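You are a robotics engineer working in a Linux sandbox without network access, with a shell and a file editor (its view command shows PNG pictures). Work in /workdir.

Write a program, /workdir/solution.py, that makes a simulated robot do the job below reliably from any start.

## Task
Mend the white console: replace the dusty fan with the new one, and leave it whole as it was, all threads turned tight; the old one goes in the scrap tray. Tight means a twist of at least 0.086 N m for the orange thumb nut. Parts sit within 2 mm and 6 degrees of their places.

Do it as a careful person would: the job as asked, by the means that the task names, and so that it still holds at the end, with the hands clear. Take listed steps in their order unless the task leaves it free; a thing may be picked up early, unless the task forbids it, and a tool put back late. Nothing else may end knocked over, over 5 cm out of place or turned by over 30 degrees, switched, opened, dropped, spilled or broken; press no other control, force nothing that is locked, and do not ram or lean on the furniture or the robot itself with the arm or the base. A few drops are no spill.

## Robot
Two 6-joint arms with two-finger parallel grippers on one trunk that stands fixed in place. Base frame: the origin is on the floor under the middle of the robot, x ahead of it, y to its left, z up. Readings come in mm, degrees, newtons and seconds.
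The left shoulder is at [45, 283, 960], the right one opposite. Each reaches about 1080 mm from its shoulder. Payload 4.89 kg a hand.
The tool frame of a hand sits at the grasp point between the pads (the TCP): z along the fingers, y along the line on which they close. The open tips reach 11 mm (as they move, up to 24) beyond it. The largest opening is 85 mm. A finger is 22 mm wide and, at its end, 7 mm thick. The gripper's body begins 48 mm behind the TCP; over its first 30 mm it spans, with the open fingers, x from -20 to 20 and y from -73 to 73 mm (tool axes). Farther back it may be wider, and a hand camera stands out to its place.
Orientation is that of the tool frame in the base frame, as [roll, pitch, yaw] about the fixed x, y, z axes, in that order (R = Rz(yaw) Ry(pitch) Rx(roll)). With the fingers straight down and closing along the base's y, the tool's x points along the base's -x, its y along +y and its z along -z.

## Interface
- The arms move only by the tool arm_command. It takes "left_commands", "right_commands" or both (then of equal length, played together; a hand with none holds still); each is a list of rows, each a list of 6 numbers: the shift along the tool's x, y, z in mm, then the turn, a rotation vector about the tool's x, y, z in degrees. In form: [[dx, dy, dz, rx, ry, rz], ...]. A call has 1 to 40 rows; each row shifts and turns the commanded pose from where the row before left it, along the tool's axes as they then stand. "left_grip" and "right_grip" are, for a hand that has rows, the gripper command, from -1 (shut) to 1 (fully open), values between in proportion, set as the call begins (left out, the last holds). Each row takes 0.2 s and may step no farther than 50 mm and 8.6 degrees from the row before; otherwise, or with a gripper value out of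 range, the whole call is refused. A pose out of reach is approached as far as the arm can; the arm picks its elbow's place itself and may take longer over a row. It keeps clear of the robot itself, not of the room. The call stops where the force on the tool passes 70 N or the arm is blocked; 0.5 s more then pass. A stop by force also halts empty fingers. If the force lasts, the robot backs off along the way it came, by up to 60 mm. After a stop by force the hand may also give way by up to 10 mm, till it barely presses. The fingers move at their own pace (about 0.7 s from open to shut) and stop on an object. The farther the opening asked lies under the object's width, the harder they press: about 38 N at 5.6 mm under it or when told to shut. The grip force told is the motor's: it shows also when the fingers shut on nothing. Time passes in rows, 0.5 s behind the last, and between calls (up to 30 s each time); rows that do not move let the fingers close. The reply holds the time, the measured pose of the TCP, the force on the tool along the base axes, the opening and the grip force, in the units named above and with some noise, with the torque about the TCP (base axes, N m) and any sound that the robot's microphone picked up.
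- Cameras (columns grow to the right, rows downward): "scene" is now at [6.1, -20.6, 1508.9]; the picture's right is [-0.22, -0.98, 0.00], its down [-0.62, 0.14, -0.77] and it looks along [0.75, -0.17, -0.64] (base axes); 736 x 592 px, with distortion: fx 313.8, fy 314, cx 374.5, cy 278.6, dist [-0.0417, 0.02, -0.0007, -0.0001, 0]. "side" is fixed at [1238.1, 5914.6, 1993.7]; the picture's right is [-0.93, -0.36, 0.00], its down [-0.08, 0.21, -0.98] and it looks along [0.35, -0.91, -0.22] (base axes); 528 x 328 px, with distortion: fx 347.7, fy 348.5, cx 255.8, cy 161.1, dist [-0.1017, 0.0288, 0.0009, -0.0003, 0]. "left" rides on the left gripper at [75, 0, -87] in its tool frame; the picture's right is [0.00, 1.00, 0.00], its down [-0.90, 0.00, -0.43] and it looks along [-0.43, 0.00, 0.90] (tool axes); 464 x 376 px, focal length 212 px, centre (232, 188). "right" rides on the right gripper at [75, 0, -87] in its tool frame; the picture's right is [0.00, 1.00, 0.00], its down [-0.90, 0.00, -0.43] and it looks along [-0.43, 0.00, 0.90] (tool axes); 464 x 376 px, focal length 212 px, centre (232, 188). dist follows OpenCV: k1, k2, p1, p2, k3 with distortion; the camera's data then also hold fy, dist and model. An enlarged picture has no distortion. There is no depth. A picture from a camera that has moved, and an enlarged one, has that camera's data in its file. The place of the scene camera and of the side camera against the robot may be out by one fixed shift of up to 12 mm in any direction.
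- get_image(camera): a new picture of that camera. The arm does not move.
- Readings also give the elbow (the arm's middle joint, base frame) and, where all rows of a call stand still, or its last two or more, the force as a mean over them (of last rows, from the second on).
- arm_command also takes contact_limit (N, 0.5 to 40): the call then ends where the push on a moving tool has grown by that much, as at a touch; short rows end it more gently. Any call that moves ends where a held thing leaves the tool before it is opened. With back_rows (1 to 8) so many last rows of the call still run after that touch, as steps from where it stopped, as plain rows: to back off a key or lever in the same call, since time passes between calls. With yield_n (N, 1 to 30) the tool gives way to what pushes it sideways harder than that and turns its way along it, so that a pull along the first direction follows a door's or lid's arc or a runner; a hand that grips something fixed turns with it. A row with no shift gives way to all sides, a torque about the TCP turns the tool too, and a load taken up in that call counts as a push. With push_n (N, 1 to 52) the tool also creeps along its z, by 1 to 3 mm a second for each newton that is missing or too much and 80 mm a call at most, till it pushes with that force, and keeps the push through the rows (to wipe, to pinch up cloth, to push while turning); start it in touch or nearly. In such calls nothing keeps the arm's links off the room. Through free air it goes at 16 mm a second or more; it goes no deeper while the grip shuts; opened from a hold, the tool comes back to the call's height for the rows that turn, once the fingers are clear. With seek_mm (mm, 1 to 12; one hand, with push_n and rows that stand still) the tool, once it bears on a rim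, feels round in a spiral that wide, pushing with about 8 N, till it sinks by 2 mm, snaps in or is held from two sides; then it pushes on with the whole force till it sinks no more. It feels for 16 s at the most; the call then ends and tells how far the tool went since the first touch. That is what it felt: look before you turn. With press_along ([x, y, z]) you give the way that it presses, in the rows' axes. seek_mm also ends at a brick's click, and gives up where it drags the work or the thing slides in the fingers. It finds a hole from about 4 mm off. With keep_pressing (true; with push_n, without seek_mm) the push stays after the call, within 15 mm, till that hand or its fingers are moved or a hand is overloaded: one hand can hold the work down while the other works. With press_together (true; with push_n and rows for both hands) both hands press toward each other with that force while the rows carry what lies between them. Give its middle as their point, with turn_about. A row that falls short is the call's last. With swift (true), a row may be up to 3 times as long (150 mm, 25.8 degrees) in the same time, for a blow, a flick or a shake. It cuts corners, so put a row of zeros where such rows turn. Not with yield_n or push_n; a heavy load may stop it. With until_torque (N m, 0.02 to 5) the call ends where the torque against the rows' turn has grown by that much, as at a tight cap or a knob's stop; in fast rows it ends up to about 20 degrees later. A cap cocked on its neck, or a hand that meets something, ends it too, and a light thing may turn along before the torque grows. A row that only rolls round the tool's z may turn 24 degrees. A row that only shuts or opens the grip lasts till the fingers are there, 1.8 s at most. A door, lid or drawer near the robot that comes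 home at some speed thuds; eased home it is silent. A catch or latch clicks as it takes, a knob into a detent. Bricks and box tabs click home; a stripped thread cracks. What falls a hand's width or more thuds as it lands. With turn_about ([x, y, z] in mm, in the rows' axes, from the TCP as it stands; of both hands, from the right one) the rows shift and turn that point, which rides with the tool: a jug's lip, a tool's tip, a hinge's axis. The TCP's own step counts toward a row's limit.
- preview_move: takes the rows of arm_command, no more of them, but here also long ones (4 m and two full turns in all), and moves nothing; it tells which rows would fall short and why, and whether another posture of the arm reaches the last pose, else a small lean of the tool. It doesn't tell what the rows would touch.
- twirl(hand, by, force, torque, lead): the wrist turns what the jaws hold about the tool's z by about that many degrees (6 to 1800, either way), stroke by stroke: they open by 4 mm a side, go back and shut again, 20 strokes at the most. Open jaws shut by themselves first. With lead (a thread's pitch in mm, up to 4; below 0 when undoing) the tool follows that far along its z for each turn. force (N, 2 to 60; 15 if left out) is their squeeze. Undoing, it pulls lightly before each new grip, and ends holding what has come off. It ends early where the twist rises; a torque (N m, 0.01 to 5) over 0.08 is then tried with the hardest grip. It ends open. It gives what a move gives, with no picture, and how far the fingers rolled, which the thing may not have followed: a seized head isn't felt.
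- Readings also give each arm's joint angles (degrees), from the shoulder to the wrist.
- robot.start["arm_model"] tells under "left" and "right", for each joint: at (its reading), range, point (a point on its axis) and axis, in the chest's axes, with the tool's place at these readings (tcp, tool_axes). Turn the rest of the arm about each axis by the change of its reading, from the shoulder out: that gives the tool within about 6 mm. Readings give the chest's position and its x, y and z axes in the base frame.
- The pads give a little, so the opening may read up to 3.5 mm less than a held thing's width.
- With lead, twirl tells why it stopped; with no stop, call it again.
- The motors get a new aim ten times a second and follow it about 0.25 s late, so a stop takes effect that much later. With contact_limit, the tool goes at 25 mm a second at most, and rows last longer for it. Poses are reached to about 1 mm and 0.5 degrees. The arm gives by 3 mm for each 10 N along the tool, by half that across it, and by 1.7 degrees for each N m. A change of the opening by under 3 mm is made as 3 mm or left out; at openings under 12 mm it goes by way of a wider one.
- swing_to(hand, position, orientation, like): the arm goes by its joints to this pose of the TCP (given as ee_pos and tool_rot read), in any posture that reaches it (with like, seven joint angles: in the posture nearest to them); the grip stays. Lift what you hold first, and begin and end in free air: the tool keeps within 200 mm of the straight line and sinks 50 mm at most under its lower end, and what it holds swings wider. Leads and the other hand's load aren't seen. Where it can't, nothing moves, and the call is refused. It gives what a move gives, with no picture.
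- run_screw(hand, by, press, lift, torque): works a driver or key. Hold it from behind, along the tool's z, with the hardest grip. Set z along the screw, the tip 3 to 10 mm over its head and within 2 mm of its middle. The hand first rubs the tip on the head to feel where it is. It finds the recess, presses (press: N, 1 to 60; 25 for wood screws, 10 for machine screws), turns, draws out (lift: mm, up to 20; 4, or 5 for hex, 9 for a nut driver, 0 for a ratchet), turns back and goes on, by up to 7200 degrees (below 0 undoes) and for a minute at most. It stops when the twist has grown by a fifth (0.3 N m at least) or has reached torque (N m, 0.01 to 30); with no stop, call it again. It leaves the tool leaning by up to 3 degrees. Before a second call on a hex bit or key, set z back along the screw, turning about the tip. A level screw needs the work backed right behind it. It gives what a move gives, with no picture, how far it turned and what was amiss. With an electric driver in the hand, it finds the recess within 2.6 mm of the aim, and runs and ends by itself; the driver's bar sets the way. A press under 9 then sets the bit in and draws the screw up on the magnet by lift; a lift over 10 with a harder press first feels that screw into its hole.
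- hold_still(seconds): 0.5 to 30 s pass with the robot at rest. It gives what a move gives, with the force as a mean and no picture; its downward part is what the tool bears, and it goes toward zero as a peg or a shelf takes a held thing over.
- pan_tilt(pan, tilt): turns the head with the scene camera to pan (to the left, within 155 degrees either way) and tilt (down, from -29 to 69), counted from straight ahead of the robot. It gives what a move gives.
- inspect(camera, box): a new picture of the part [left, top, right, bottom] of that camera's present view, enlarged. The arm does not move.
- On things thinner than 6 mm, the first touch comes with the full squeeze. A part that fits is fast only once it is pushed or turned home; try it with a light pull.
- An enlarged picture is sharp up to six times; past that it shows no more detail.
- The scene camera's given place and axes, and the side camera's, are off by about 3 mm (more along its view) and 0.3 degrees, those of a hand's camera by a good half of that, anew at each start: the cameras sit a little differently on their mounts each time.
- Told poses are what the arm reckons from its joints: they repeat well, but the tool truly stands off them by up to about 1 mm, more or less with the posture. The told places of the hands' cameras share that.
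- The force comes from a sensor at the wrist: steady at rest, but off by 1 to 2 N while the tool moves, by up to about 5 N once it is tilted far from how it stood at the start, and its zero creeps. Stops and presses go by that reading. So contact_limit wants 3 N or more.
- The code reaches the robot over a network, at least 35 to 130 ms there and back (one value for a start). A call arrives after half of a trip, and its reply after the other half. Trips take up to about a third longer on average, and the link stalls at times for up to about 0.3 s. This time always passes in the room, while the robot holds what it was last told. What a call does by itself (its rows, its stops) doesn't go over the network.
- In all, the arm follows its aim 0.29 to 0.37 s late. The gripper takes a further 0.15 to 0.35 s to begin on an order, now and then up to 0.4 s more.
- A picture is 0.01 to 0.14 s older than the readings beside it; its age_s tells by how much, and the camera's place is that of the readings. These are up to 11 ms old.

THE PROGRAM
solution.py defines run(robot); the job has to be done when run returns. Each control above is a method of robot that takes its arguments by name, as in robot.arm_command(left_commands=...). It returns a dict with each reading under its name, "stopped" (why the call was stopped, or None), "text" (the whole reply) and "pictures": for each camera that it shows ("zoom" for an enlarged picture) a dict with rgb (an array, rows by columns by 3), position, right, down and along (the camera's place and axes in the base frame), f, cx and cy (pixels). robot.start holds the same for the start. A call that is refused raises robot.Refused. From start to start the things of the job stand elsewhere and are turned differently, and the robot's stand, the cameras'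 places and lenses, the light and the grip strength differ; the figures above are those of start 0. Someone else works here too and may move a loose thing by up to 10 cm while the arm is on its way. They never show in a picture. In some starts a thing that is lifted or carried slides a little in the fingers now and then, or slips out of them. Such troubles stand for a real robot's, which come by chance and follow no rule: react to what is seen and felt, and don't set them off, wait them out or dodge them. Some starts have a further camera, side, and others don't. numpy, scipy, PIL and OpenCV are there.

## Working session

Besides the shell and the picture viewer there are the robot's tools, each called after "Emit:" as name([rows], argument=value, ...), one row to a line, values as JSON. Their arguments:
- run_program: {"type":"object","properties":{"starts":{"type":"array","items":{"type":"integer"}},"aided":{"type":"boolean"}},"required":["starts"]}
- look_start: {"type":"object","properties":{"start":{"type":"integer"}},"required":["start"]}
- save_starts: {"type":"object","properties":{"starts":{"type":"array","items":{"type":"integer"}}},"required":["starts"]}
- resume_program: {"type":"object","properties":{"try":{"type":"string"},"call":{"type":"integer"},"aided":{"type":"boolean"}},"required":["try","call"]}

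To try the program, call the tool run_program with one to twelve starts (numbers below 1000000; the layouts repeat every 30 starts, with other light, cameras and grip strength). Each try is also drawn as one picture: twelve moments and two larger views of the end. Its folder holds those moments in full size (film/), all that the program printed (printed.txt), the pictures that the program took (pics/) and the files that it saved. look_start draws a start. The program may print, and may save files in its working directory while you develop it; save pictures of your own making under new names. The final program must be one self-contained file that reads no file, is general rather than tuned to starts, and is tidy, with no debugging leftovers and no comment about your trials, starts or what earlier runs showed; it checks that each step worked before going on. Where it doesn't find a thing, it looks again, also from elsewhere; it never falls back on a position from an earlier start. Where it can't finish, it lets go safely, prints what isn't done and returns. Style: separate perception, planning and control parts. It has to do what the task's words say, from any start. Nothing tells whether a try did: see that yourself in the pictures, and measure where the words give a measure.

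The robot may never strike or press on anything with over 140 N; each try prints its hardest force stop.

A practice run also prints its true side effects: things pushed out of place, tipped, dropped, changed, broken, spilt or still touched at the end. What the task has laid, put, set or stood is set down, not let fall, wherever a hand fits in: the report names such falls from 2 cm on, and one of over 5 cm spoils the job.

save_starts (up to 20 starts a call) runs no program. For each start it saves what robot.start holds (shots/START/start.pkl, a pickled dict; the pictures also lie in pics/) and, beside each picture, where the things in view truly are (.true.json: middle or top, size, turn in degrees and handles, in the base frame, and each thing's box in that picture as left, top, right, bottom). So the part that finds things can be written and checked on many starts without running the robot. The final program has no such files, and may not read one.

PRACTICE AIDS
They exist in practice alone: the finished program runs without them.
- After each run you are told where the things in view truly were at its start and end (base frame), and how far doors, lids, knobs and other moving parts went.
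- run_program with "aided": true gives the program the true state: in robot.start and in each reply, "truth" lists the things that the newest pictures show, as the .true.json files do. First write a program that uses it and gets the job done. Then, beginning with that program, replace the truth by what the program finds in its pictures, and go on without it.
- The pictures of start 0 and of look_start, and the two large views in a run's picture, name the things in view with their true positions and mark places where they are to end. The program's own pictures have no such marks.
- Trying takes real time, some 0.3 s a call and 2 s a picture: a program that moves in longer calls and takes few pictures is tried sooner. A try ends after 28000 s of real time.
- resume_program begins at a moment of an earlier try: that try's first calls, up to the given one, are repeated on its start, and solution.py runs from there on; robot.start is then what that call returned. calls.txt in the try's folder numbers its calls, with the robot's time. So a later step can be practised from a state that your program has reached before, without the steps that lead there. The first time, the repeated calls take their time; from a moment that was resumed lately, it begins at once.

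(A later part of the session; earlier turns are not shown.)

```bash
cd /workdir; cat src/20_vision.py
```

```text
# ======================================================================================================
# Perception: pictures and fits
# ======================================================================================================

def camera_pose(picture):
    axes = np.column_stack([picture["right"], picture["down"], picture["along"]])
    return pose(picture["position"], axes=Rotation.from_matrix(axes).as_matrix())


def tint(colours):
    """Colours without their brightness."""
    return colours / (colours.sum(-1, keepdims=True) + 15)


def ray_hits_boxes(eye, points, boxes):
    """Which of the points lie behind one of the boxes, seen from the eye."""
    way = points - eye
    way[np.abs(way) < 1e-9] = 1e-9
    hit = np.zeros(points.shape[:-1], bool)
    for low, high in boxes:
        a, b = (low - eye) / way, (high - eye) / way
        enter, leave = np.minimum(a, b).max(-1), np.maximum(a, b).min(-1)
        hit |= (enter < leave) & (enter < 1) & (leave > 0)
    return hit


class View:
    """A picture with its camera's pose. For a hand's camera, also where the hand stands in its way."""

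    def __init__(self, picture, camera=None, tool=None, opening=85.0, balance=1.0):
        self.rgb = (np.asarray(picture["rgb"]) * balance).astype(np.float32)
        self.camera = camera_pose(picture) if camera is None else camera
        self.focal = np.array([picture["f"], picture.get("fy", picture["f"])], float)
        self.centre = np.array([picture["cx"], picture["cy"]], float) - 0.5
        self.dist = picture.get("dist")
        self.tool, self.opening = tool, opening
        self.screens = []   # further things in the way, as a pose and boxes in it

    def behind(self, *screens):
        """The same view with these things in the way."""
        view = copy(self)
        view.screens = list(screens)
        return view

    def suited_to(self, kind, place):
        """The same view less what would pass for edges of a thing at this place: a mesh, or shades of red."""
        view = copy(self)
        if kind is FILTER:
            size = 2 * int(MESH_PITCH / 2 * self.pixels_per_mm(place[:3, 3])) + 1
            view.rgb = cv2.morphologyEx(self.rgb, cv2.MORPH_OPEN, np.ones((min(size, 15),) * 2))
        if kind is TRAY:
            view.rgb = 200 * np.clip((tint(self.rgb)[..., [0, 0, 0]] - 0.35) / 0.1, 0, 1)
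        return view

    def project(self, points):
        local = carry(inverse(self.camera), points)
        x, y = np.moveaxis(local[..., :2] / np.maximum(local[..., 2:], 1e-3), -1, 0)
        if self.dist is not None:
            k1, k2, p1, p2, k3 = self.dist
            r = np.minimum(x * x + y * y, 4.0)
            gain = 1 + r * (k1 + r * (k2 + r * k3))
            x, y = x * gain + 2 * p1 * x * y + p2 * (r + 2 * x * x), y * gain + p1 * (r + 2 * y * y) + 2 * p2 * x * y
        return np.stack([x, y], -1) * self.focal + self.centre

    def pixels_per_mm(self, point):
        return self.focal[0] / max(carry(inverse(self.camera), point)[2], 1.0)

    def pixels_apart(self, a, b):
        return float(np.linalg.norm(self.project(a[:3, 3]) - self.project(b[:3, 3])))

    def shows(self, points, margin=2):
        pixels = self.project(points)
        seen = ((pixels >= margin) & (pixels <= np.array(self.rgb.shape[1::-1]) - 1 - margin)).all(-1)
        hand = [] if self.tool is None else [(self.tool, gripper_boxes(self.opening))]
        for frame, boxes in hand + self.screens:
            back = inverse(frame)
            seen &= ~ray_hits_boxes(carry(back, self.camera[:3, 3]), carry(back, points), boxes)
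        return seen

    def box_round(self, points):
        """A part of the picture that holds the points, of the picture's own shape and a sixth of its size at least."""
        size = np.array(self.rgb.shape[1::-1])
        pixels = np.clip(self.project(points), 0, size)
        half = size / 2 * np.clip((np.ptp(pixels, axis=0) / size).max(), 1 / 6, 1)
        middle = np.clip((pixels.min(0) + pixels.max(0)) / 2, half, size - half)
        return [int(value) for value in np.r_[middle - half, middle + half]]

    def sample(self, pixels):
        pixels = np.clip(pixels, -1e4, 1e4).astype(np.float32)
        return cv2.remap(self.rgb, pixels[..., 0], pixels[..., 1], cv2.INTER_LINEAR, borderMode=cv2.BORDER_REPLICATE)

    def colours(self, points):
        """The colours of those of the points that are in sight."""
        return self.sample(self.project(points)[None])[0][self.shows(points)]

    def from_above(self, plane, half, grain):
        """The plane as a square picture, rows along its y and columns along its x, and where that is in sight."""
        steps = np.arange(-round(half / grain), round(half / grain) + 1) * grain
        points = carry(plane, np.stack([*np.meshgrid(steps, steps), np.zeros((len(steps),) * 2)], -1))
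        stride = max(1, len(steps) // 100)
        seen = self.shows(points[::stride, ::stride]).astype(np.uint8)
        seen = cv2.erode(cv2.resize(seen, points.shape[:2], interpolation=cv2.INTER_NEAREST), np.ones((3, 3)))
        return self.sample(self.project(points)), seen > 0


def thinned(shape, count):
    return shape[np.unique(np.linspace(0, len(shape) - 1, count).astype(int))]


def edge_likeness(image, seen, kind):
    """How much (up to 1) each pixel looks like an edge, without and with a sign, for normals in 16 directions."""
    image = cv2.GaussianBlur(16 * np.sqrt(image), (0, 0), 0.8)
    dx, dy = cv2.Sobel(image, cv2.CV_32F, 1, 0) / 8, cv2.Sobel(image, cv2.CV_32F, 0, 1) / 8
    channel = np.array(kind.channel, np.float32)
    gx, gy = dx @ channel, dy @ channel
    xx, xy, yy = (dx * dx).mean(-1), (dx * dy).mean(-1), (dy * dy).mean(-1)
    angle = np.arange(16, dtype=np.float32)[:, None, None] * np.pi / 8
    c, s = np.cos(angle), np.sin(angle)
    likeness = np.stack([(c * c * xx + 2 * c * s * xy + s * s * yy) / (xx + yy + 4),
                         np.maximum((c * gx + s * gy) / np.sqrt(gx * gx + gy * gy + 4), 0)])
    return np.where(seen, likeness * likeness * likeness, np.float32(0.2))


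def direction_index(x, y, sign):
    return (np.rint(np.arctan2(y, x) * (8 / np.pi)).astype(int) + 8 * (sign < 0)) % 16


def squareness(eye, positions, normals):
    """1 for faces that are turned well toward the eye, down to 0 for those seen edge-on, which fit any line."""
    rays = eye - positions
    return np.clip(2.8 * (rays * normals).sum(-1) / np.linalg.norm(rays, axis=-1), 0, 1)


def search(view, kind, plane, reach, yaws, count=3):
    """The poses on a plane, within reach of its origin, at which the picture's edges run most like the kind's."""
    shape = thinned(kind.shape[np.abs(kind.shape[:, 2] - kind.face) < 2], 160)
    grain = max(kind.grain, reach / 200)
    rim = int(np.linalg.norm(shape[:, :2], axis=1).max() / grain) + 2
    likeness = edge_likeness(*view.from_above(plane @ pose((0, 0, kind.face)), reach + rim * grain, grain), kind)
    size = likeness.shape[-1] - 2 * rim
    best, best_yaw = np.full((size, size), -1.0, np.float32), np.zeros((size, size))
    for yaw in yaws:
        score = np.zeros((size, size), np.float32)
        x, y, _, nx, ny, _, sign, _ = spun(shape, yaw).T
        columns, rows = rim + np.rint(np.array([x, y]) / grain).astype(int)
        for signed, index, row, column in zip(np.abs(sign).astype(int), direction_index(nx, ny, sign), rows, columns):
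            score += likeness[signed, index, row:row + size, column:column + size]
        best_yaw[score > best] = yaw
        best = np.maximum(best, score)
    found = []
    for _ in range(count):
        row, column = np.unravel_index(best.argmax(), best.shape)
        if best[row, column] < 0:
            break
        x, y = (np.array([column, row]) - (size - 1) / 2) * grain
        found.append(plane @ pose((x, y, 0), best_yaw[row, column]))
        cv2.circle(best, (int(column), int(row)), int(4 / grain), -1.0, -1)
    return found


class TiltedSearch:
    """A search for a thing that may have come to rest at any tilt, round the origin of a level plane.

    Many poses are tried at random and the best ones are improved step by step, at first on smeared edges.
    """

    def __init__(self, view, kind, plane, reach):
        self.kind, self.plane, self.reach, self.grain = kind, plane, reach, 1.5 * kind.grain
        self.shape = thinned(kind.shape[kind.shape[:, 7] <= 0], 48).astype(np.float32)
        self.eye = carry(inverse(plane), view.camera[:3, 3]).astype(np.float32)
        self.sharp = edge_likeness(*view.from_above(plane, reach + 1.5 * kind.radius, self.grain), kind)
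        self.random = np.random.default_rng(0)

    def smeared(self, span):
        kernel = np.ones((2 * round(span / self.grain) + 1,) * 2)
        return np.array([[cv2.GaussianBlur(cv2.dilate(layer, kernel), (3, 3), 0.6) for layer in layers]
                         for layers in self.sharp])

    def scores(self, likeness, positions, axes):
        rows = axes.astype(np.float32).transpose(1, 0, 2)
        x, y, z = rows @ self.shape[:, :3].T + (positions - self.eye).T[..., None].astype(np.float32)
        dx, dy, dz = rows @ np.cross(UP, self.shape[:, 3:6]).T.astype(np.float32)
        last, sign = likeness.shape[-1] - 1, self.shape[:, 6]
        column, row = (np.clip((eye - ray / z * self.eye[2]) / self.grain + last / 2 + 0.5, 0, last).astype(int)
                       for eye, ray in zip(self.eye, (x, y)))
        index = direction_index(y * dz - dy * z, dx * z - x * dz, sign)
        scores = likeness[np.abs(sign).astype(int), index, row, column].mean(-1)
        return scores * squareness(self.eye, positions, axes[..., 2])

    def best(self, likeness, positions, axes):
        """The score, the position and the axes of the best of the poses."""
        scores = self.scores(likeness, positions, axes)
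        return scores.max(), positions[scores.argmax()], axes[scores.argmax()]

    def run(self, floor_at):
        """The likeliest poses. floor_at gives the lowest and the highest level on which the thing may stand."""
        span, size = self.kind.radius / 14, 3000
        lean = self.random.uniform(-50, 50, (size, 3)) * [1, 1, 0]
        axes = (Rotation.from_rotvec(lean, degrees=True)
                * Rotation.from_rotvec(np.outer(self.random.uniform(-np.pi, np.pi, size), UP))).as_matrix()
        depth = -(axes[:, 2] @ self.kind.corners.T).min(1)
        likeness, leads = self.smeared(span), []
        for cell in product(np.arange(-self.reach, self.reach + 1, 2.5 * span), repeat=2):
            low, high = np.array(floor_at(self.plane @ pose((*cell, 0)))) - self.plane[2, 3]
            positions = self.random.uniform((-span, -span, low), (span, span, high), (size, 3)) + (*cell, 0)
            leads.append(self.best(likeness, positions + np.outer(depth, UP), axes))
        for step, kept in zip(span * np.array([0.7, 0.5, 0.35, 0.25, 0.15, 0.1]), (120, 80, 60, 40, 30, 20)):
            likeness = self.smeared(step)
            shifts = self.random.normal(0, step, (size // 3, 3)) * [1, 1, 2]
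            spread = step / self.kind.radius * np.array([3, 3, 1])
            turns = Rotation.from_rotvec(self.random.normal(0, spread, shifts.shape)).as_matrix()
            leads = [self.best(likeness, position + shifts, axes @ turns)
                     for _, position, axes in sorted(leads, key=lambda lead: -lead[0])[:kept]]
        leads.sort(key=lambda lead: -lead[0])
        return [self.plane @ pose(position, axes=axes) for _, position, axes in leads]


def match_edges(view, kind, place, span):
    """For each point of the shape in sight, the nearest strong edge of the picture within span mm across it.

    Gives the points, the edges' pixels, the normals in the picture and weights that are 0 where none is found.
    """
    points, normals = carry(place, kind.shape[:, :3]), kind.shape[:, 3:6] @ place[:3, :3].T
    facing = ((view.camera[:3, 3] - points) * normals).sum(1)
    seen = view.shows(points, margin=4) & (facing * kind.shape[:, 7] >= 0)
    points, normals, signs = points[seen], normals[seen], kind.shape[seen, 6:7]
    if not len(points):
        return kind.shape[seen, :3], np.zeros((0, 2)), np.zeros((0, 2)), np.zeros(0)
    pixels = view.project(points)
    along = view.project(points + 0.1 * np.cross(place[:3, 2], normals)) - pixels
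    along /= np.linalg.norm(along, axis=1, keepdims=True)
    across = along[:, ::-1] * [1, -1]
    across *= np.sign(((view.project(points + 0.1 * normals) - pixels) * across).sum(1, keepdims=True))
    reach = max(span * view.pixels_per_mm(place[:3, 3]), 1.5)
    offsets = np.arange(-np.ceil(2 * reach + 3.6), np.ceil(2 * reach + 3.6) + 1) / 2
    line = pixels[:, None] + offsets[:, None] * across[:, None]
    profile = sum(view.sample(line + side * along[:, None]) for side in (-1.2, 0, 1.2)) / 3
    slope = cv2.GaussianBlur(np.gradient(profile, 0.5, axis=1), (7, 1), 1.2)
    strength = np.where(signs == 0, np.sqrt((slope ** 2).mean(-1)), signs * (slope @ np.array(kind.channel)))
    middle = strength[:, 1:-1]
    peak = (middle >= strength[:, :-2]) & (middle > strength[:, 2:]) & (np.abs(offsets[1:-1]) <= reach)
    merit = np.where(peak, np.sqrt(np.maximum(middle, 0)) * np.exp(-(offsets[1:-1] / reach) ** 2), 0)
    rows, index = np.arange(len(points)), merit.argmax(1) + 1
    before, top, after = (strength[rows, index + k] for k in (-1, 0, 1))
    offset = offsets[index] + 0.25 * (before - after) / np.minimum(before - 2 * top + after, -1e-6)
    contrast = top / (1.0 + 0.015 * profile[rows, index].mean(-1))
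    weights = np.where(merit.max(1) > 0, np.clip(contrast - 0.6, 0, 2) / 2, 0)
    return kind.shape[seen, :3], pixels + np.clip(offset, -reach, reach)[:, None] * across, across, weights


def solve(misfit, state, slack, noise, rounds=3):
    """Robust least squares. misfit gives residuals and weights; slack is how far each unknown may stray from 0.

    Residuals of up to about three times the noise are never left out as strays.
    """
    for _ in range(rounds):
        residual, weights = misfit(state)
        if weights.sum() < 5:
            break
        jacobian = np.column_stack([(misfit(state + 1e-3 * unit)[0] - residual) / 1e-3 for unit in np.eye(len(state))])
        scale = max(1.5 * np.median(np.abs(residual[weights > 0])), noise)
        weights = weights * np.maximum(1 - (residual / (3.5 * scale)) ** 2, 0) ** 2 / (2 * scale) ** 2
        normal = jacobian.T @ (weights[:, None] * jacobian) + np.diag(1 / slack ** 2)
        state = state - np.linalg.solve(normal, jacobian.T @ (weights * residual) + state / slack ** 2)
    return state


def edge_misfit(views, matches, place):
    residuals = [((view.project(carry(place, points)) - pixels) * across).sum(1)
                 for view, (points, pixels, across, _) in zip(views, matches)]
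    return np.concatenate(residuals), np.concatenate([match[3] for match in matches])


@dataclass
class Fit:
    kind: Kind
    place: np.ndarray
    quality: float      # the share of the points in sight that lie on an edge
    seen: float         # the share of the points that are in sight

    @property
    def merit(self):
        return self.quality * min(1.0, self.seen / 0.25)


LYING = np.array([10, 10, 0.05, 0.05, 0.05, 10])    # the slack of a thing on a known face
UPRIGHT = np.array([10, 10, 5.0, 0.05, 0.05, 10])
FREE = np.array([10, 10, 5.0, 5.0, 5.0, 10])
TILTED = np.array([10, 10, 8.0, 15.0, 15.0, 10])
HELD = np.array([10, 10, 3.0, 0.3, 3.0, 10])        # between the pads it can tilt about its y alone


def fit(views, kind, guess, slack, spans=(2.0, 1.4, 1.0, 0.7, 0.5)):
    """Draws a guessed pose onto the edges in the pictures."""
    state, scale = np.zeros(6), views[0].pixels_per_mm(guess[:3, 3])
    for span in spans:
        matches = [match_edges(view, kind, guess @ twist(state), span) for view in views]
        noise = 0.25 + 0.3 * (span - spans[-1]) * scale
        state = solve(lambda s: edge_misfit(views, matches, guess @ twist(s)), state, slack, noise)
    place = guess @ twist(state)
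    residual, weights = edge_misfit(views, matches, place)
    quality = (np.minimum(2 * weights, 1) * (np.abs(residual) < max(0.7, 0.25 * scale))).sum() / max(len(weights), 1)
    quality *= squareness(views[0].camera[:3, 3], place[:3, 3], place[:3, 2])
    return Fit(kind, place, float(quality), len(weights) / len(views) / len(kind.shape))


def calibrate(views, places, top):
    """The error of the camera's told pose, as a pose in the camera's frame, and the console's true pose.

    The views show the closed console at different turns of the wrist, places are its poses as each view
    has them, and top is the height of its top as felt by the fingers.
    """
    told = [view.camera for view in views]
    console = at_height(levelled(places[0]), top)
    slack = np.array([3, 3, 3, 0.25, 0.25, 0.25, 10, 10, 0.02, 0.1, 0.1, 5])

    def placed(state):
        for view, camera in zip(views, told):
            view.camera = camera @ twist(state[:6])
        return console @ twist(state[6:])

    matches = [match_edges(view, CLOSED_CONSOLE, place, 0.6) for view, place in zip(views, places)]
    state = np.zeros(12)
    for noise in (10.0, 3.0, 1.0, 0.25):
        state = solve(lambda s: edge_misfit(views, matches, placed(s)), state, slack, noise, rounds=5)
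    return twist(state[:6]), placed(state)


def locate(view, kind, guesses, reach, swing, slack, count=3):
    """Fits of a thing that lies within reach and swing of one of the guessed poses, best first."""
    view = view.suited_to(kind, guesses[0])
    step = min(np.degrees(2 * max(kind.grain, reach / 150) / kind.radius), 8.0)
    steps = int(min(swing, kind.period / 2) / step + 0.5)
    fits = [fit([view], kind, start, slack) for guess in guesses
            for start in search(view, kind, guess, reach, np.arange(-steps, steps + 1) * step, count)]
    return sorted(fits, key=lambda f: -f.merit)


def locate_tilted(view, kind, plane, reach, floor_at):
    """Fits of a thing that lies at any tilt within reach of a level plane's origin."""
    view = view.suited_to(kind, plane)
    return [fit([view], kind, start, TILTED, spans=(3.0, 2.0, 1.4, 1.0, 0.7, 0.5))
            for start in TiltedSearch(view, kind, plane, reach).run(floor_at)]


def poses_near(kind, guess, levels):
    """Poses that a loose thing may have if it seems to lie at a guess: flat on one of the levels, or tilted."""
    poses = [at_height(levelled(guess), level) for level in levels if abs(level - guess[2, 3]) < 15] + [guess]
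    if not kind.round:
        poses += [guess @ twist(np.r_[0, 0, 0, 12 * np.cos(way), 12 * np.sin(way), 0])
                  for way in np.arange(6) * np.pi / 3]
    if kind.period == 180:
        poses += [guess @ pose(yaw=90)]     # the outline is square, or nearly
    return poses


def locate_in_both(views, kind, guess, levels):
    """Fits of a thing that lies about at a guess, on which two pictures from different places agree."""
    swing, slack = (0, LYING) if kind.round else (10, TILTED)
    guesses = poses_near(kind, guess, levels)
    leads = [found.place for view in views for found in locate(view, kind, guesses, 14, swing, slack, count=2)[:8]]
    views, fits = [view.suited_to(kind, guesses[0]) for view in views], []
    for lead in leads:
        if kind.round:      # a nut is too small for its size in one picture to tell its height
            lead = fit(views, kind, lead, UPRIGHT).place
        first, last = (fit([view], kind, lead, slack) for view in views)
        gap = np.linalg.norm((first.place - last.place)[:3, 3])
        if gap < 4:
            fits.append(Fit(kind, last.place, (first.merit + last.merit) / 2 - 0.03 * gap, seen=1.0))
    return fits


def locate_held(view, kind, guess):
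    """The fit of a thing between the pads, where it may have slid down or tilted since the guess, or None."""
    def strayed(found):
        return np.abs(untwist(inverse(guess) @ found.place)).sum()

    slid = [guess @ twist(np.r_[0, 0, -drop, 0, tilt, 0]) for drop in (0, 3, 6) for tilt in (0, -6, 6)]
    fits = [found for found in locate(view, kind, slid, 10, 6, HELD, count=2)
            if found.merit >= kind.good and abs((inverse(view.tool) @ found.place)[1, 3]) < 1.2]
    return max(fits, key=lambda found: found.merit - 0.006 * strayed(found), default=None)
```

```bash
cd /workdir; cat src/30_spot.py src/40_plan.py
```

```text
# ======================================================================================================
# Perception: finding things from afar
# ======================================================================================================

def console_pattern(half, grain, yaw):
    """How bright the closed console and the mat round it are in red, seen from above, and where that holds."""
    steps = np.arange(-round(half / grain), round(half / grain) + 1) * grain
    points = carry(pose(yaw=-yaw), np.stack([*np.meshgrid(steps, steps), np.zeros((len(steps),) * 2)], -1))
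    u, v = np.abs(points[..., 0]), np.abs(points[..., 1])
    pattern = np.select([(u < 32) & (v < 8), (u < 52) & (v > 15) & (v < 57), (u > 77) & (u < 113) & (v < 70),
                         (u < 125) & (v < 90)], [0.2, 0.65, 0.7, 1.0], 0.55)
    return cv2.GaussianBlur(pattern.astype(np.float32), (0, 0), 0.8), ((u < 135) & (v < 100)).astype(np.float32)


def spot_console(view, plane, reach, grain=4.0):
    """How much (up to 1) the likeliest place within reach of a plane's origin looks like the console, and its pose."""
    half = CONSOLE.radius + 15
    image, seen = view.from_above(plane, reach + half, grain)
    red, seen = cv2.GaussianBlur(image[..., 0] / 255, (0, 0), 0.8) * seen, seen.astype(np.float32)
    best = (0.0, plane)
    for yaw in range(0, 180, 3):
        pattern, mask = console_pattern(half, grain, yaw)
        area, a, aa, b, bb, ab = (cv2.matchTemplate(first, second * mask, cv2.TM_CCORR) for first, second in (
            (seen, 1), (red, 1), (red * red, 1), (seen, pattern), (seen, pattern * pattern), (red, pattern)))
        area = np.maximum(area, 1)
        spread = (aa - a * a / area + 1e-3 * area) * (bb - b * b / area + 1e-3 * area)
        score = (ab - a * b / area) / np.sqrt(np.maximum(spread, 1e-6)) * np.minimum(area / mask.sum() / 0.8, 1)
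        row, column = np.unravel_index(score.argmax(), score.shape)
        if score[row, column] > best[0]:
            x, y = (np.array([column, row]) - (len(score) - 1) / 2) * grain
            best = (float(score[row, column]), plane @ pose((x, y, 0), yaw))
    return best


def white_balance(view, console):
    """The gains of red, green and blue that make the console's top a light grey."""
    return 205 / np.percentile(view.colours(carry(console, box((0, 0), (72, 80), 0)[:, :3])), 70, axis=0)


def is_blue(colours):
    return tint(colours)[..., 2] - tint(colours)[..., 0] > 0.12


def is_brown(colours):
    return (tint(colours)[..., 0] - tint(colours)[..., 2] > 0.03) & (tint(colours)[..., 0] < 0.48)


def is_orange(colours):
    red, green, blue = np.moveaxis(tint(colours), -1, 0)
    return (red > 0.44) & (green - blue > 0.1 * (red - blue)) & (green - blue < 0.6 * (red - blue))


def is_red(colours):
    return (tint(colours)[..., 0] > 0.46) & ~is_orange(colours)


def is_grey(colours):
    return np.ptp(tint(colours), axis=-1) < 0.08


def orange_patch(view, point):
    """The pixels of the orange patch that is nearest to a point and not too small for a nut, or None."""
    colours = cv2.GaussianBlur(view.rgb, (0, 0), 1)
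    shaded = (colours[..., 0] > 1.15 * colours[..., 1] + 1) & (colours[..., 0] < 90) & ~is_red(colours)
    mask = cv2.morphologyEx((is_orange(colours) | shaded).astype(np.uint8), cv2.MORPH_OPEN, np.ones((3, 3)))
    _, labels, stats, middles = cv2.connectedComponentsWithStats(mask)
    large = 1 + np.flatnonzero(stats[1:, cv2.CC_STAT_AREA] > 50 * view.pixels_per_mm(point) ** 2)
    if not len(large):
        return None
    return np.argwhere(labels == large[np.linalg.norm(middles[large] - view.project(point), axis=1).argmin()])[:, ::-1]


def extents(patches):
    """How far each patch of pixels reaches in each of a number of directions."""
    return np.concatenate([(pixels @ circle((0, 0), 1, 0)[:, :2].T).max(0) for pixels in patches])


def locate_toppled_nut(views, guess):
    """Fits of a nut that lies at a steep tilt near a guess, by its outlines in pictures from different places."""
    def misfit(middle):
        hull = carry(middle @ inverse(NUT_MIDDLE), NUT_HULL)
        return extents([view.project(hull) for view in views]) - outlines, np.ones(len(outlines))

    patches = [orange_patch(view, guess[:3, 3]) for view in views]
    if any(patch is None for patch in patches):
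        return []
    outlines, scale, fits = extents(patches), views[0].pixels_per_mm(guess[:3, 3]), []
    for yaw, tilt in product(range(0, 360, 60), (50, 130)):
        start = guess @ NUT_MIDDLE @ pose(yaw=yaw) @ pitched(tilt)
        state = solve(lambda s: misfit(start @ twist(s)), np.zeros(6), np.array([30, 30, 30, 40, 40, 1]), 1.0, rounds=12)
        residual, _ = misfit(start @ twist(state))
        quality = np.exp(-(residual / scale / 0.6) ** 2).mean()
        fits.append(Fit(NUT, start @ twist(state) @ inverse(NUT_MIDDLE), quality, seen=1.0))
    return [found for found in fits if tilt_of(found.place) > STEEP]


def locate_fallen_nut(views, guess, levels):
    """Fits of a nut that lies near a guess, upside down or at a steep tilt."""
    upturned = [replace(found, kind=NUT, place=raised(found.place, NUT.height) @ pitched(180))
                for found in locate_in_both(views, UPTURNED_NUT, guess, levels)]
    return upturned + locate_toppled_nut(views, guess)


@dataclass(eq=False)
class Part:
    """One thing of the job."""
    name: str
    kind: Kind
    colour: object          # a test that the colours at the marks pass
    marks: np.ndarray
    seat: np.ndarray = None     # its pose in the console
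    rim: float = 0.0            # the height over the seat at which it meets what guides it
    push: float = 10.0          # the force in N that takes it home
    place: np.ndarray = None    # where it was last seen, laid or held
    seated: bool = False
    dropped: bool = False

    def has_colour(self, view, place):
        colours = view.colours(carry(place, self.marks[:, :3]))
        return len(colours) > 0 and self.colour(colours).mean() > 0.5

    def best_of(self, view, fits):
        """The first of the fits that is good and has the right colour, or None."""
        return next((f for f in fits if f.merit >= self.kind.good and self.has_colour(view, f.place)), None)


class Ground:
    """A map, in the console's frame, of where the mat and the bench are seen to be bare."""
    HALF, GRAIN = 700.0, 4.0
    FRONT, BACK = -190.0, 120.0     # the bench is used no farther than this from the console's middle line

    def __init__(self):
        steps = np.arange(-self.HALF, self.HALF + 1, self.GRAIN)
        self.xy = np.stack(np.meshgrid(steps, steps), -1)
        self.bare = {level: np.zeros(self.xy.shape[:2], bool) for level in (BOARD_TOP, BENCH_TOP)}

    def plain(self, view, console, level):
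        """The colours at a level, and where they are near, in sight and without an edge but a shadow's soft one."""
        image, seen = view.from_above(raised(console, level), self.HALF, self.GRAIN / 2)
        sharp, soft = (cv2.GaussianBlur(16 * np.sqrt(image), (0, 0), blur) for blur in (1.2, 4.0))
        slopes = [np.hypot(*np.gradient(picture, axis=(0, 1))).max(-1) for picture in (sharp, sharp - soft)]
        near = np.linalg.norm(carry(inverse(console), view.camera[:3, 3])[:2] - self.xy, axis=-1) < 400
        smooth = (seen & ((slopes[0] < 3) | (slopes[1] < 1.8))).astype(np.uint8)
        return (sharp[::2, ::2] / 16) ** 2, cv2.erode(smooth, np.ones((2, 2)))[::2, ::2] * near

    def add(self, view, console):
        view = view.behind(*view.screens, (console, CONSOLE_BODY))
        colours, plain = self.plain(view, console, BOARD_TOP)
        self.bare[BOARD_TOP] |= cv2.morphologyEx(plain * is_blue(colours), cv2.MORPH_OPEN, np.ones((5, 5))) > 0
        colours, plain = self.plain(view, console, BENCH_TOP)
        pale = plain * is_grey(colours) * (colours.mean(-1) > 60) * (self.xy[..., 1] < self.BACK)
        _, patches = cv2.connectedComponents(cv2.morphologyEx(pale, cv2.MORPH_OPEN, np.ones((5, 5))))
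        known = (cv2.dilate(self.bare[BOARD_TOP].astype(np.uint8), np.ones((15, 15))) > 0) | self.bare[BENCH_TOP]
        beside_mat = np.bincount(patches[known], minlength=patches.max() + 1)
        self.bare[BENCH_TOP] |= (patches > 0) & (beside_mat[patches] > 20)


# ======================================================================================================
# Planning
# ======================================================================================================

DOWN = pose(axes=np.diag([-1.0, 1.0, -1.0]))    # the tool over a frame: fingers down, closing along its y
TRAVEL = 50.0           # the TCP's height over the console's top on its way from place to place
OVERVIEW = 160.0        # the same for pictures of the whole mat
WIDE_OPEN = 85.0
WRIST_STOP = 168.0      # the last joint is used up to this far either way
THREAD_PITCH = 0.7


class Reach:
    """What an arm reaches with the fingers pointing down, more or less."""
    LINKS, WRIST, SIDE_STEP, HAND = 817.0, 100.0, 134.0, 242.0
    NEAREST = 240.0     # any nearer to its foot, the hand would meet the robot

    def __init__(self, start, side):
        self.foot = np.array(start["chest position"]) + np.array(start["arm_model"][side]["point"][0])

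    def outward(self, frame):
        way = (frame[:3, 3] - self.foot) * [1, 1, 0]
        return way / np.linalg.norm(way)

    def bearing(self, tool):
        """The angle of the first joint."""
        x, y, _ = carry(tool, (0, 0, -self.HAND)) - self.foot
        side_step = np.sign(self.foot[1]) * min(self.SIDE_STEP / np.hypot(x, y), 1)
        return float(np.degrees(np.arctan2(y, x) + np.arcsin(side_step)))

    def roll(self, tool):
        """The angle of the last joint."""
        return wrap(self.bearing(tool) - yaw_of(tool @ DOWN))

    def strain(self, tool):
        """A cost that keeps the last joint away from its stops."""
        return max(abs(self.roll(tool)) - (WRIST_STOP - 20), 0)

    def spare(self, tool):
        """How much farther out the hand could go."""
        wrist = carry(tool, (0, 0, -self.HAND)) - self.foot
        lean = np.arctan2(tool[:3, 2] @ pose(yaw=self.bearing(tool))[:3, 0], -tool[2, 2])
        level = np.sqrt(max(self.LINKS ** 2 - (wrist[2] - self.WRIST * np.sin(lean)) ** 2, 0))
        return float(np.hypot(level + self.WRIST * np.cos(lean), self.SIDE_STEP) - np.hypot(*wrist[:2]))

    def drawn_in(self, tool, spare=8.0):
        """The pose, brought as much nearer as the arm needs, and no nearer than it can come."""
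        too_near = self.NEAREST - np.linalg.norm((tool[:3, 3] - self.foot)[:2])
        return pose(self.outward(tool) * max(min(self.spare(tool) - spare, 0), too_near)) @ tool

    def leaned(self, tool, pivot, most=36.0, sideways=1.0):
        """The pose, leaned back about a point by as much as the arm needs, up to a limit.

        With sideways under 1, it leans less about its x, so that both fingers stay about equally far ahead.
        """
        axis = tool[:3, :3] @ (tool[:3, :3].T @ np.cross(self.outward(tool), UP) * [sideways, 1, 0])
        for angle in range(int(most) + 1):
            turn = twist(np.r_[0, 0, 0, axis / np.linalg.norm(axis) * angle])
            leaning = pose(pivot) @ turn @ pose(-pivot) @ tool
            if self.spare(leaning) >= 6:
                break
        return leaning


def opening_for(kind):
    return kind.grip_width + 11


def grasp_of(kind):
    """The tool's pose in the frame of the thing that it holds."""
    return pose((0, 0, kind.grip_floor + 1 + tip_reach(kind.grip_width))) @ DOWN


def approach_of(kind):
    """Where the tool stands, seen from its grasp, with the finger tips just over the thing."""
    return pose((0, 0, kind.grip_floor - kind.height - 4))


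def pinch_of(kind):
    """The tool's pose, in a thing's frame, to hold it by the two faces of its rim, clear of its middle."""
    position = (17 + tip_reach(kind.thickness), 0, kind.face - kind.thickness / 2)
    return pose(position, axes=np.column_stack([(0, -1, 0), (0, 0, 1), (-1, 0, 0)]))


def hanging(tool):
    """The pose that a leaning hand has once it is swung about its wrist until the fingers point down."""
    axis = np.cross(UP, tool[:3, 2])
    swing = Rotation.from_rotvec(tilt_of(tool) * axis / np.linalg.norm(axis), degrees=True).as_matrix()
    return pose(carry(tool, (0, 0, -Reach.HAND)) - Reach.HAND * UP, axes=swing @ tool[:3, :3])


def grasp_in_reach(kind, place, reach):
    """The tool's pose to take a thing, leaned where the arm needs it, and then less deep for the tips' corners."""
    grasp, approach = place @ grasp_of(kind), approach_of(kind)
    tips = carry(grasp, (0, 0, tip_reach(kind.grip_width)))
    grasp = reach.leaned(grasp @ approach, tips, sideways=0.2) @ inverse(approach)
    dip = np.abs(place[:3, 2] @ grasp[:3, :2]) @ (11, opening_for(kind) / 2 + 7)
    return grasp @ pose((0, 0, -dip))


def squared(held):
    """A thing's pose in the tool's frame once the pads have pushed it to their middle and in line with them."""
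    turn = Rotation.from_rotvec(np.cross(held[:3, 1], (0, np.sign(held[1, 1]), 0)))
    return pose(held[:3, 3] * [1, 0, 1], axes=turn.as_matrix() @ held[:3, :3])


def outline(kind, place):
    """Points on the upper edges of a thing."""
    return carry(place, box((0, 0), kind.half, kind.face, spacing=4)[:, :3])


def clearance(tool, opening, points):
    """How near the hand comes to any of the points."""
    local = carry(inverse(tool), points)[:, None]
    boxes = gripper_boxes(opening)
    return float(np.linalg.norm(np.maximum(np.maximum(boxes[:, 0] - local, local - boxes[:, 1]), 0), axis=-1).min())


def best_grasp(kind, place, reach, yaw, obstacles):
    """Of the poses that a lying thing could have, the one to take it by: with room for the hand and its wrist,
    with both fingers equally high, with the camera on the high side, and near a yaw."""
    def merit(option):
        tool = option @ grasp_of(kind)
        room = min(clearance(tool, opening_for(kind), obstacles), 8) - reach.strain(tool)
        return room - 15 * abs(option[2, 1]) - 4 * option[2, 0] - abs(wrap(yaw_of(option) - yaw)) / 60

    if kind is NUT:
        return max((pose(place[:3, 3], yaw + turn) for turn in (0, 45, -45, 90, -90)), key=merit)
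    return max((place @ pose(yaw=turn) for turn in range(0, 360, kind.period)), key=merit)


def foot_of(nut_place, yaw):
    """The level frame under a fallen nut, with its x away from the nut's head, or at a yaw if that is up or down."""
    yaw = heading(-nut_place[:3, 2]) if tilt_of(nut_place) > STEEP else yaw
    return at_height(pose((nut_place @ NUT_MIDDLE)[:3, 3], yaw), carry(nut_place, NUT_HULL)[:, 2].min())


def pitched_grasp(foot, pitch):
    """The tool's pose to hold a nut that lies on a frame, pitched about its y, with the tips' corners clear of it."""
    height = max(3, 1 + 11 * abs(np.sin(np.radians(pitch))))
    return raised(foot, height) @ pitched(pitch) @ pose((0, 0, tip_reach(NUT.grip_width))) @ DOWN


def grasp_of_fallen(nut_place, reach, yaw, obstacles):
    """The tool's pose to take a fallen nut across its round, with room for the hand and its wrist."""
    turns = (0, 20, -20, 180, 160, -160) if tilt_of(nut_place) > STEEP else range(0, 360, 45)
    options = []
    for turn, shift in product(turns, (0, -5, 5)):
        tool = pitched_grasp(foot_of(nut_place, yaw) @ pose(yaw=turn) @ pose((shift, 0, 0)), 0)
        room = min(clearance(tool, opening_for(NUT), obstacles), 4) - reach.strain(tool)
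        options.append((room - abs(shift) / 5 - abs(wrap(turn, 180)) / 90, tool))
    return max(options, key=lambda option: option[0])[1]


def parking_spot(ground, console, reach, kind, things, margin):
    """A bare spot near the console with room for a thing and the hand, away from the rest and the bench's edge."""
    half = max(kind.half[0] + margin, 26)
    points = carry(console, np.dstack([ground.xy, np.zeros(ground.xy.shape[:2])]))
    out = np.linalg.norm((points - reach.foot)[..., :2], axis=-1)
    free = ground.xy[..., 1] > ground.FRONT + 4 * margin
    for other, place in things:
        room = 22 if other.grip_width > other.half[0] else 8    # some are taken by their outside
        free &= (np.abs(carry(inverse(place), points)[..., :2]) > np.add(other.half, room)).any(-1)
    obstacles = np.vstack([outline(other, place) for other, place in things])
    options = []
    for level, bare in ground.bare.items():
        fits = cv2.erode((bare & free).astype(np.uint8), np.ones((2 * round(half / ground.GRAIN) + 1,) * 2)) > 0
        fits &= out > reach.NEAREST + 100
        costs = np.linalg.norm(ground.xy[fits], axis=1) + 0.4 * out[fits] + (200 if level == BENCH_TOP else 0)
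        options += [(cost, *xy, level) for cost, xy in zip(costs, ground.xy[fits])]
    for _, *spot in sorted(options):
        tool = console @ pose(spot) @ grasp_of(kind)
        if (reach.spare(at_height(tool, console[2, 3] + TRAVEL)) > 15
                and clearance(tool, opening_for(kind), obstacles) > 12):
            return console @ pose(spot)
    return None


def parking_plan(ground, console, reach, kinds, things, least_margin):
    """A spot for each of the kinds, as roomy as can be had, or None."""
    for margin in range(16, least_margin - 1, -4):
        taken = list(things)
        for kind in kinds:
            spot = parking_spot(ground, console, reach, kind, taken, margin)
            if spot is None:
                break
            taken.append((kind, spot))
        else:
            return [spot for _, spot in taken[len(things):]]
    return None


def pose_in_tray(tray, held, reach, yaw, obstacles):
    """The tool's pose that lays the held fan on the tray's floor, with most room and least lean."""
    options = []
    for x, y, turn in product((0, -7, 7, -14, 14), (0, -6, 6, -12, 12), QUARTERS):
        place = tray @ pose((x, y, TRAY_FLOOR), turn)
        above = reach.leaned(raised(place @ inverse(held), 30), place[:3, 3] + 30 * UP)
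        if reach.spare(above) > 0:
            tool = raised(above, -30)
            room = min(clearance(tool, FAN.grip_width + 6, obstacles), 5) - reach.strain(tool)
            options.append((room - tilt_of(tool) / 2 - np.hypot(x, y) / 20 - abs(wrap(yaw_of(place) - yaw)) / 90, tool))
    return max(options, key=lambda option: option[0])[1] if options else None


def rows_between(start, end, step=48.0):
    """Rows of arm_command that lead straight from one pose to another."""
    shift, turn = end[:3, 3] - start[:3, 3], untwist(inverse(start) @ end)[3:]
    count = int(max(np.linalg.norm(shift) / step, np.linalg.norm(turn) / 8.4)) + 1
    frames = [pose(shift * k / count) @ start @ twist(np.r_[0, 0, 0, turn * k / count]) for k in range(count + 1)]
    return [untwist(inverse(a) @ b) for a, b in zip(frames, frames[1:])]


def roll_rows(angle, advance=0.0, step=24.0):
    """Rows that roll the tool about its z, while it goes on along it."""
    count = max(1, int(np.ceil(abs(angle) / step)))
    return [np.array([0, 0, advance, 0, 0, angle]) / count] * count


def travel_in(angle):
    """How far a nut goes along its thread in a turn by this angle."""
    return THREAD_PITCH * angle / 360
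```

```bash
cd /workdir; cat src/50_arm.py
```

```text
# ======================================================================================================
# Control
# ======================================================================================================

class Mishap(Exception):
    """A step went wrong in a way that another attempt may mend."""


class Blocked(Mishap):
    """The arm could not go where it was sent."""


class Unfinished(Exception):
    """The job cannot go on."""


STILL = np.zeros(6)


class Arm:
    """One arm with its gripper and its camera."""

    def __init__(self, robot, side):
        self.robot, self.side = robot, side
        self.reach = Reach(robot.start, side)
        self.note(robot.start)
        self.first_picture = robot.start["pictures"][side]
        self.mount = inverse(self.tool) @ camera_pose(self.first_picture)
        self.camera_error, self.balance = np.eye(4), 1.0
        self.load, self.held = None, None   # the part in the fingers, and its pose in the tool's frame

    def note(self, reply):
        def reading(name):
            return np.array(reply[f"{self.side}_{name}"], float)

        axes = Rotation.from_euler("xyz", reading("tool_rot"), degrees=True).as_matrix()
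        self.tool = pose(reading("ee_pos"), axes=axes)
        self.torque = reading("ft_torque")[2]
        self.width = float(reading("width"))
        self.wrist = reading("joint angles")[-1] * (-1 if self.side == "left" else 1)    # the arms are mirrored
        self.stopped = reply["stopped"]

    def play(self, rows, opening=None, **options):
        """Plays rows and tells whether they ran to their end. Raises Mishap if the part in the fingers is lost."""
        if opening is not None:
            options[f"{self.side}_grip"] = float(np.clip(2 * opening / WIDE_OPEN - 1, -1, 1))
        for first in range(0, len(rows), 40):
            options[f"{self.side}_commands"] = [[float(value) for value in row] for row in rows[first:first + 40]]
            self.note(self.robot.arm_command(**options))
            if self.stopped:
                break
        if self.load and self.width < self.load.kind.grip_width - 5:
            lost, self.load = self.load, None
            lost.place, lost.seated, lost.dropped = self.tool @ self.held, False, True
            self.play([STILL], opening=opening_for(lost.kind))
            raise Mishap(f"the {lost.name} slipped out of the fingers")
        return not self.stopped

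    def move(self, *stops, opening=None):
        """Goes through the poses in free air, and comes to rest.

        Rows count from the commanded pose, which a push leaves ahead of the true one: that takes a second go.
        """
        for way in (stops, stops[-1:]):
            rows = [row for start, end in zip([self.tool, *way], way) for row in rows_between(start, end)]
            if not self.play([*rows, STILL], opening):
                break
            if np.linalg.norm((self.tool - stops[-1])[:3, 3]) < 6:
                return
        self.play([STILL] * 3)
        raise Blocked("the arm did not get to where it was sent")

    def travel(self, target, height, opening=None):
        """Goes up to a height, across, and down to the target."""
        if self.tool[2, 3] < height - 3:
            self.move(self.reach.drawn_in(at_height(self.tool, height), 4))
        above = self.reach.drawn_in(at_height(target, max(height, target[2, 3])), 4)
        self.untangle(above)
        self.move(above, target, opening=opening)

    def untangle(self, target):
        """Rolls the hand on the spot where the turn to the target is long, or must go the long way round."""
        turn = self.reach.roll(target) - self.wrist - (self.reach.bearing(target) - self.reach.bearing(self.tool))
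        if abs(turn) > 100:
            self.roll_to(np.clip(self.wrist + turn, -WRIST_STOP, WRIST_STOP))

    def roll_to(self, wrist):
        self.play(roll_rows(wrist - self.wrist))

    def settle(self, target, tolerance):
        """Works the last tenths of a millimetre out of the pose. The joints stick, so each try takes a run-up."""
        for _ in range(3):
            error = untwist(inverse(self.tool) @ target)
            if np.hypot(*error[:2]) < tolerance and abs(error[5]) < tolerance:
                return
            outward = self.reach.outward(self.tool)
            away = twist(np.r_[self.tool[:3, :3].T @ (3 * np.cross(UP, outward) - 3 * outward + UP), 0, 0, 1])
            self.play([untwist(away), STILL, untwist(inverse(away) @ twist(error * [0.5, 0.5, 0, 0, 0, 0.5]))])

    def advance(self, distance, limit, way=(0, 0, 1)):
        """Goes slowly along a way in the tool's axes, and tells whether a push of limit N stopped the hand."""
        count = int(abs(distance) / 2.5) + 1
        return not self.play([np.r_[way, 0, 0, 0] * distance / count] * count, contact_limit=limit)

    def creep_to(self, target):
        """Goes slowly to a pose, and tells whether it got there without a touch."""
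        return self.play(rows_between(self.tool, target, 4), contact_limit=6)

    def feel(self, distance, limit=4.0):
        """Goes down slowly, or up for a distance under 0, and tells whether something stopped the hand."""
        return self.advance(distance, limit, self.tool[:3, :3].T @ -UP)

    def feel_down_to(self, height, limit=4.0):
        return self.feel(self.tool[2, 3] - height, limit)

    def seek(self, push):
        """Feels round for the held part's way in and pushes it home. Tells whether it is guided now."""
        self.play([STILL] * 2, push_n=push, seek_mm=3)
        return "two sides" in (self.stopped or "")

    def grip(self, part):
        """Closes the fingers in two goes, so that they meet the part gently."""
        self.play([STILL], opening=part.kind.grip_width + 1.5)
        self.play([STILL], opening=0)
        if not -3.5 < self.width - part.kind.grip_width < 2:
            self.play([STILL], opening=opening_for(part.kind))
            raise Mishap(f"the fingers did not get hold of the {part.name}")
        self.load, self.held = part, squared(inverse(self.tool) @ part.place)

    def release(self, room=8.0):
        part, self.load = self.load, None
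        part.place = self.tool @ self.held
        self.play([STILL], opening=part.kind.grip_width + room)

    def pinch(self, tool, thickness, height):
        """Comes from a height to a pose with the fingers sideways, and closes them on the rim between them."""
        before = tool @ pose((0, 0, -35))
        self.travel(at_height(hanging(before), height), height, thickness + 20)
        self.move(before)
        if self.creep_to(tool):
            self.play([STILL], opening=thickness + 1.5)
            self.play([STILL], opening=0)
        if not self.pinches(thickness):
            raise Mishap(f"the {self.side} hand did not get hold of the rim")

    def pinches(self, thickness):
        return max(thickness - 3.5, 0.6) < self.width < thickness + 2

    def withdraw(self, rest):
        """Lets go of a rim, backs away from it and goes to a pose of rest."""
        if tilt_of(self.tool) > 45:
            self.play([STILL], opening=self.width + 18)
            self.move(self.tool @ pose((0, 0, -35)))
            self.move(at_height(hanging(self.tool), rest[2, 3]))
        self.travel(rest, rest[2, 3])

    def view_of(self, picture):
        camera = camera_pose(picture)
        view = View(picture, camera @ self.camera_error, camera @ inverse(self.mount), self.width, self.balance)
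        view.screens = [(view.tool @ self.held, self.load.kind.body)] if self.load else []
        return view

    def look(self, points=None):
        """A new picture, enlarged round the points if there are any."""
        if points is None:
            return self.view_of(self.robot.get_image(camera=self.side)["pictures"][self.side])
        box = View(self.first_picture, self.tool @ self.mount @ self.camera_error).box_round(points)
        return self.view_of(self.robot.inspect(camera=self.side, box=box)["pictures"]["zoom"])
```

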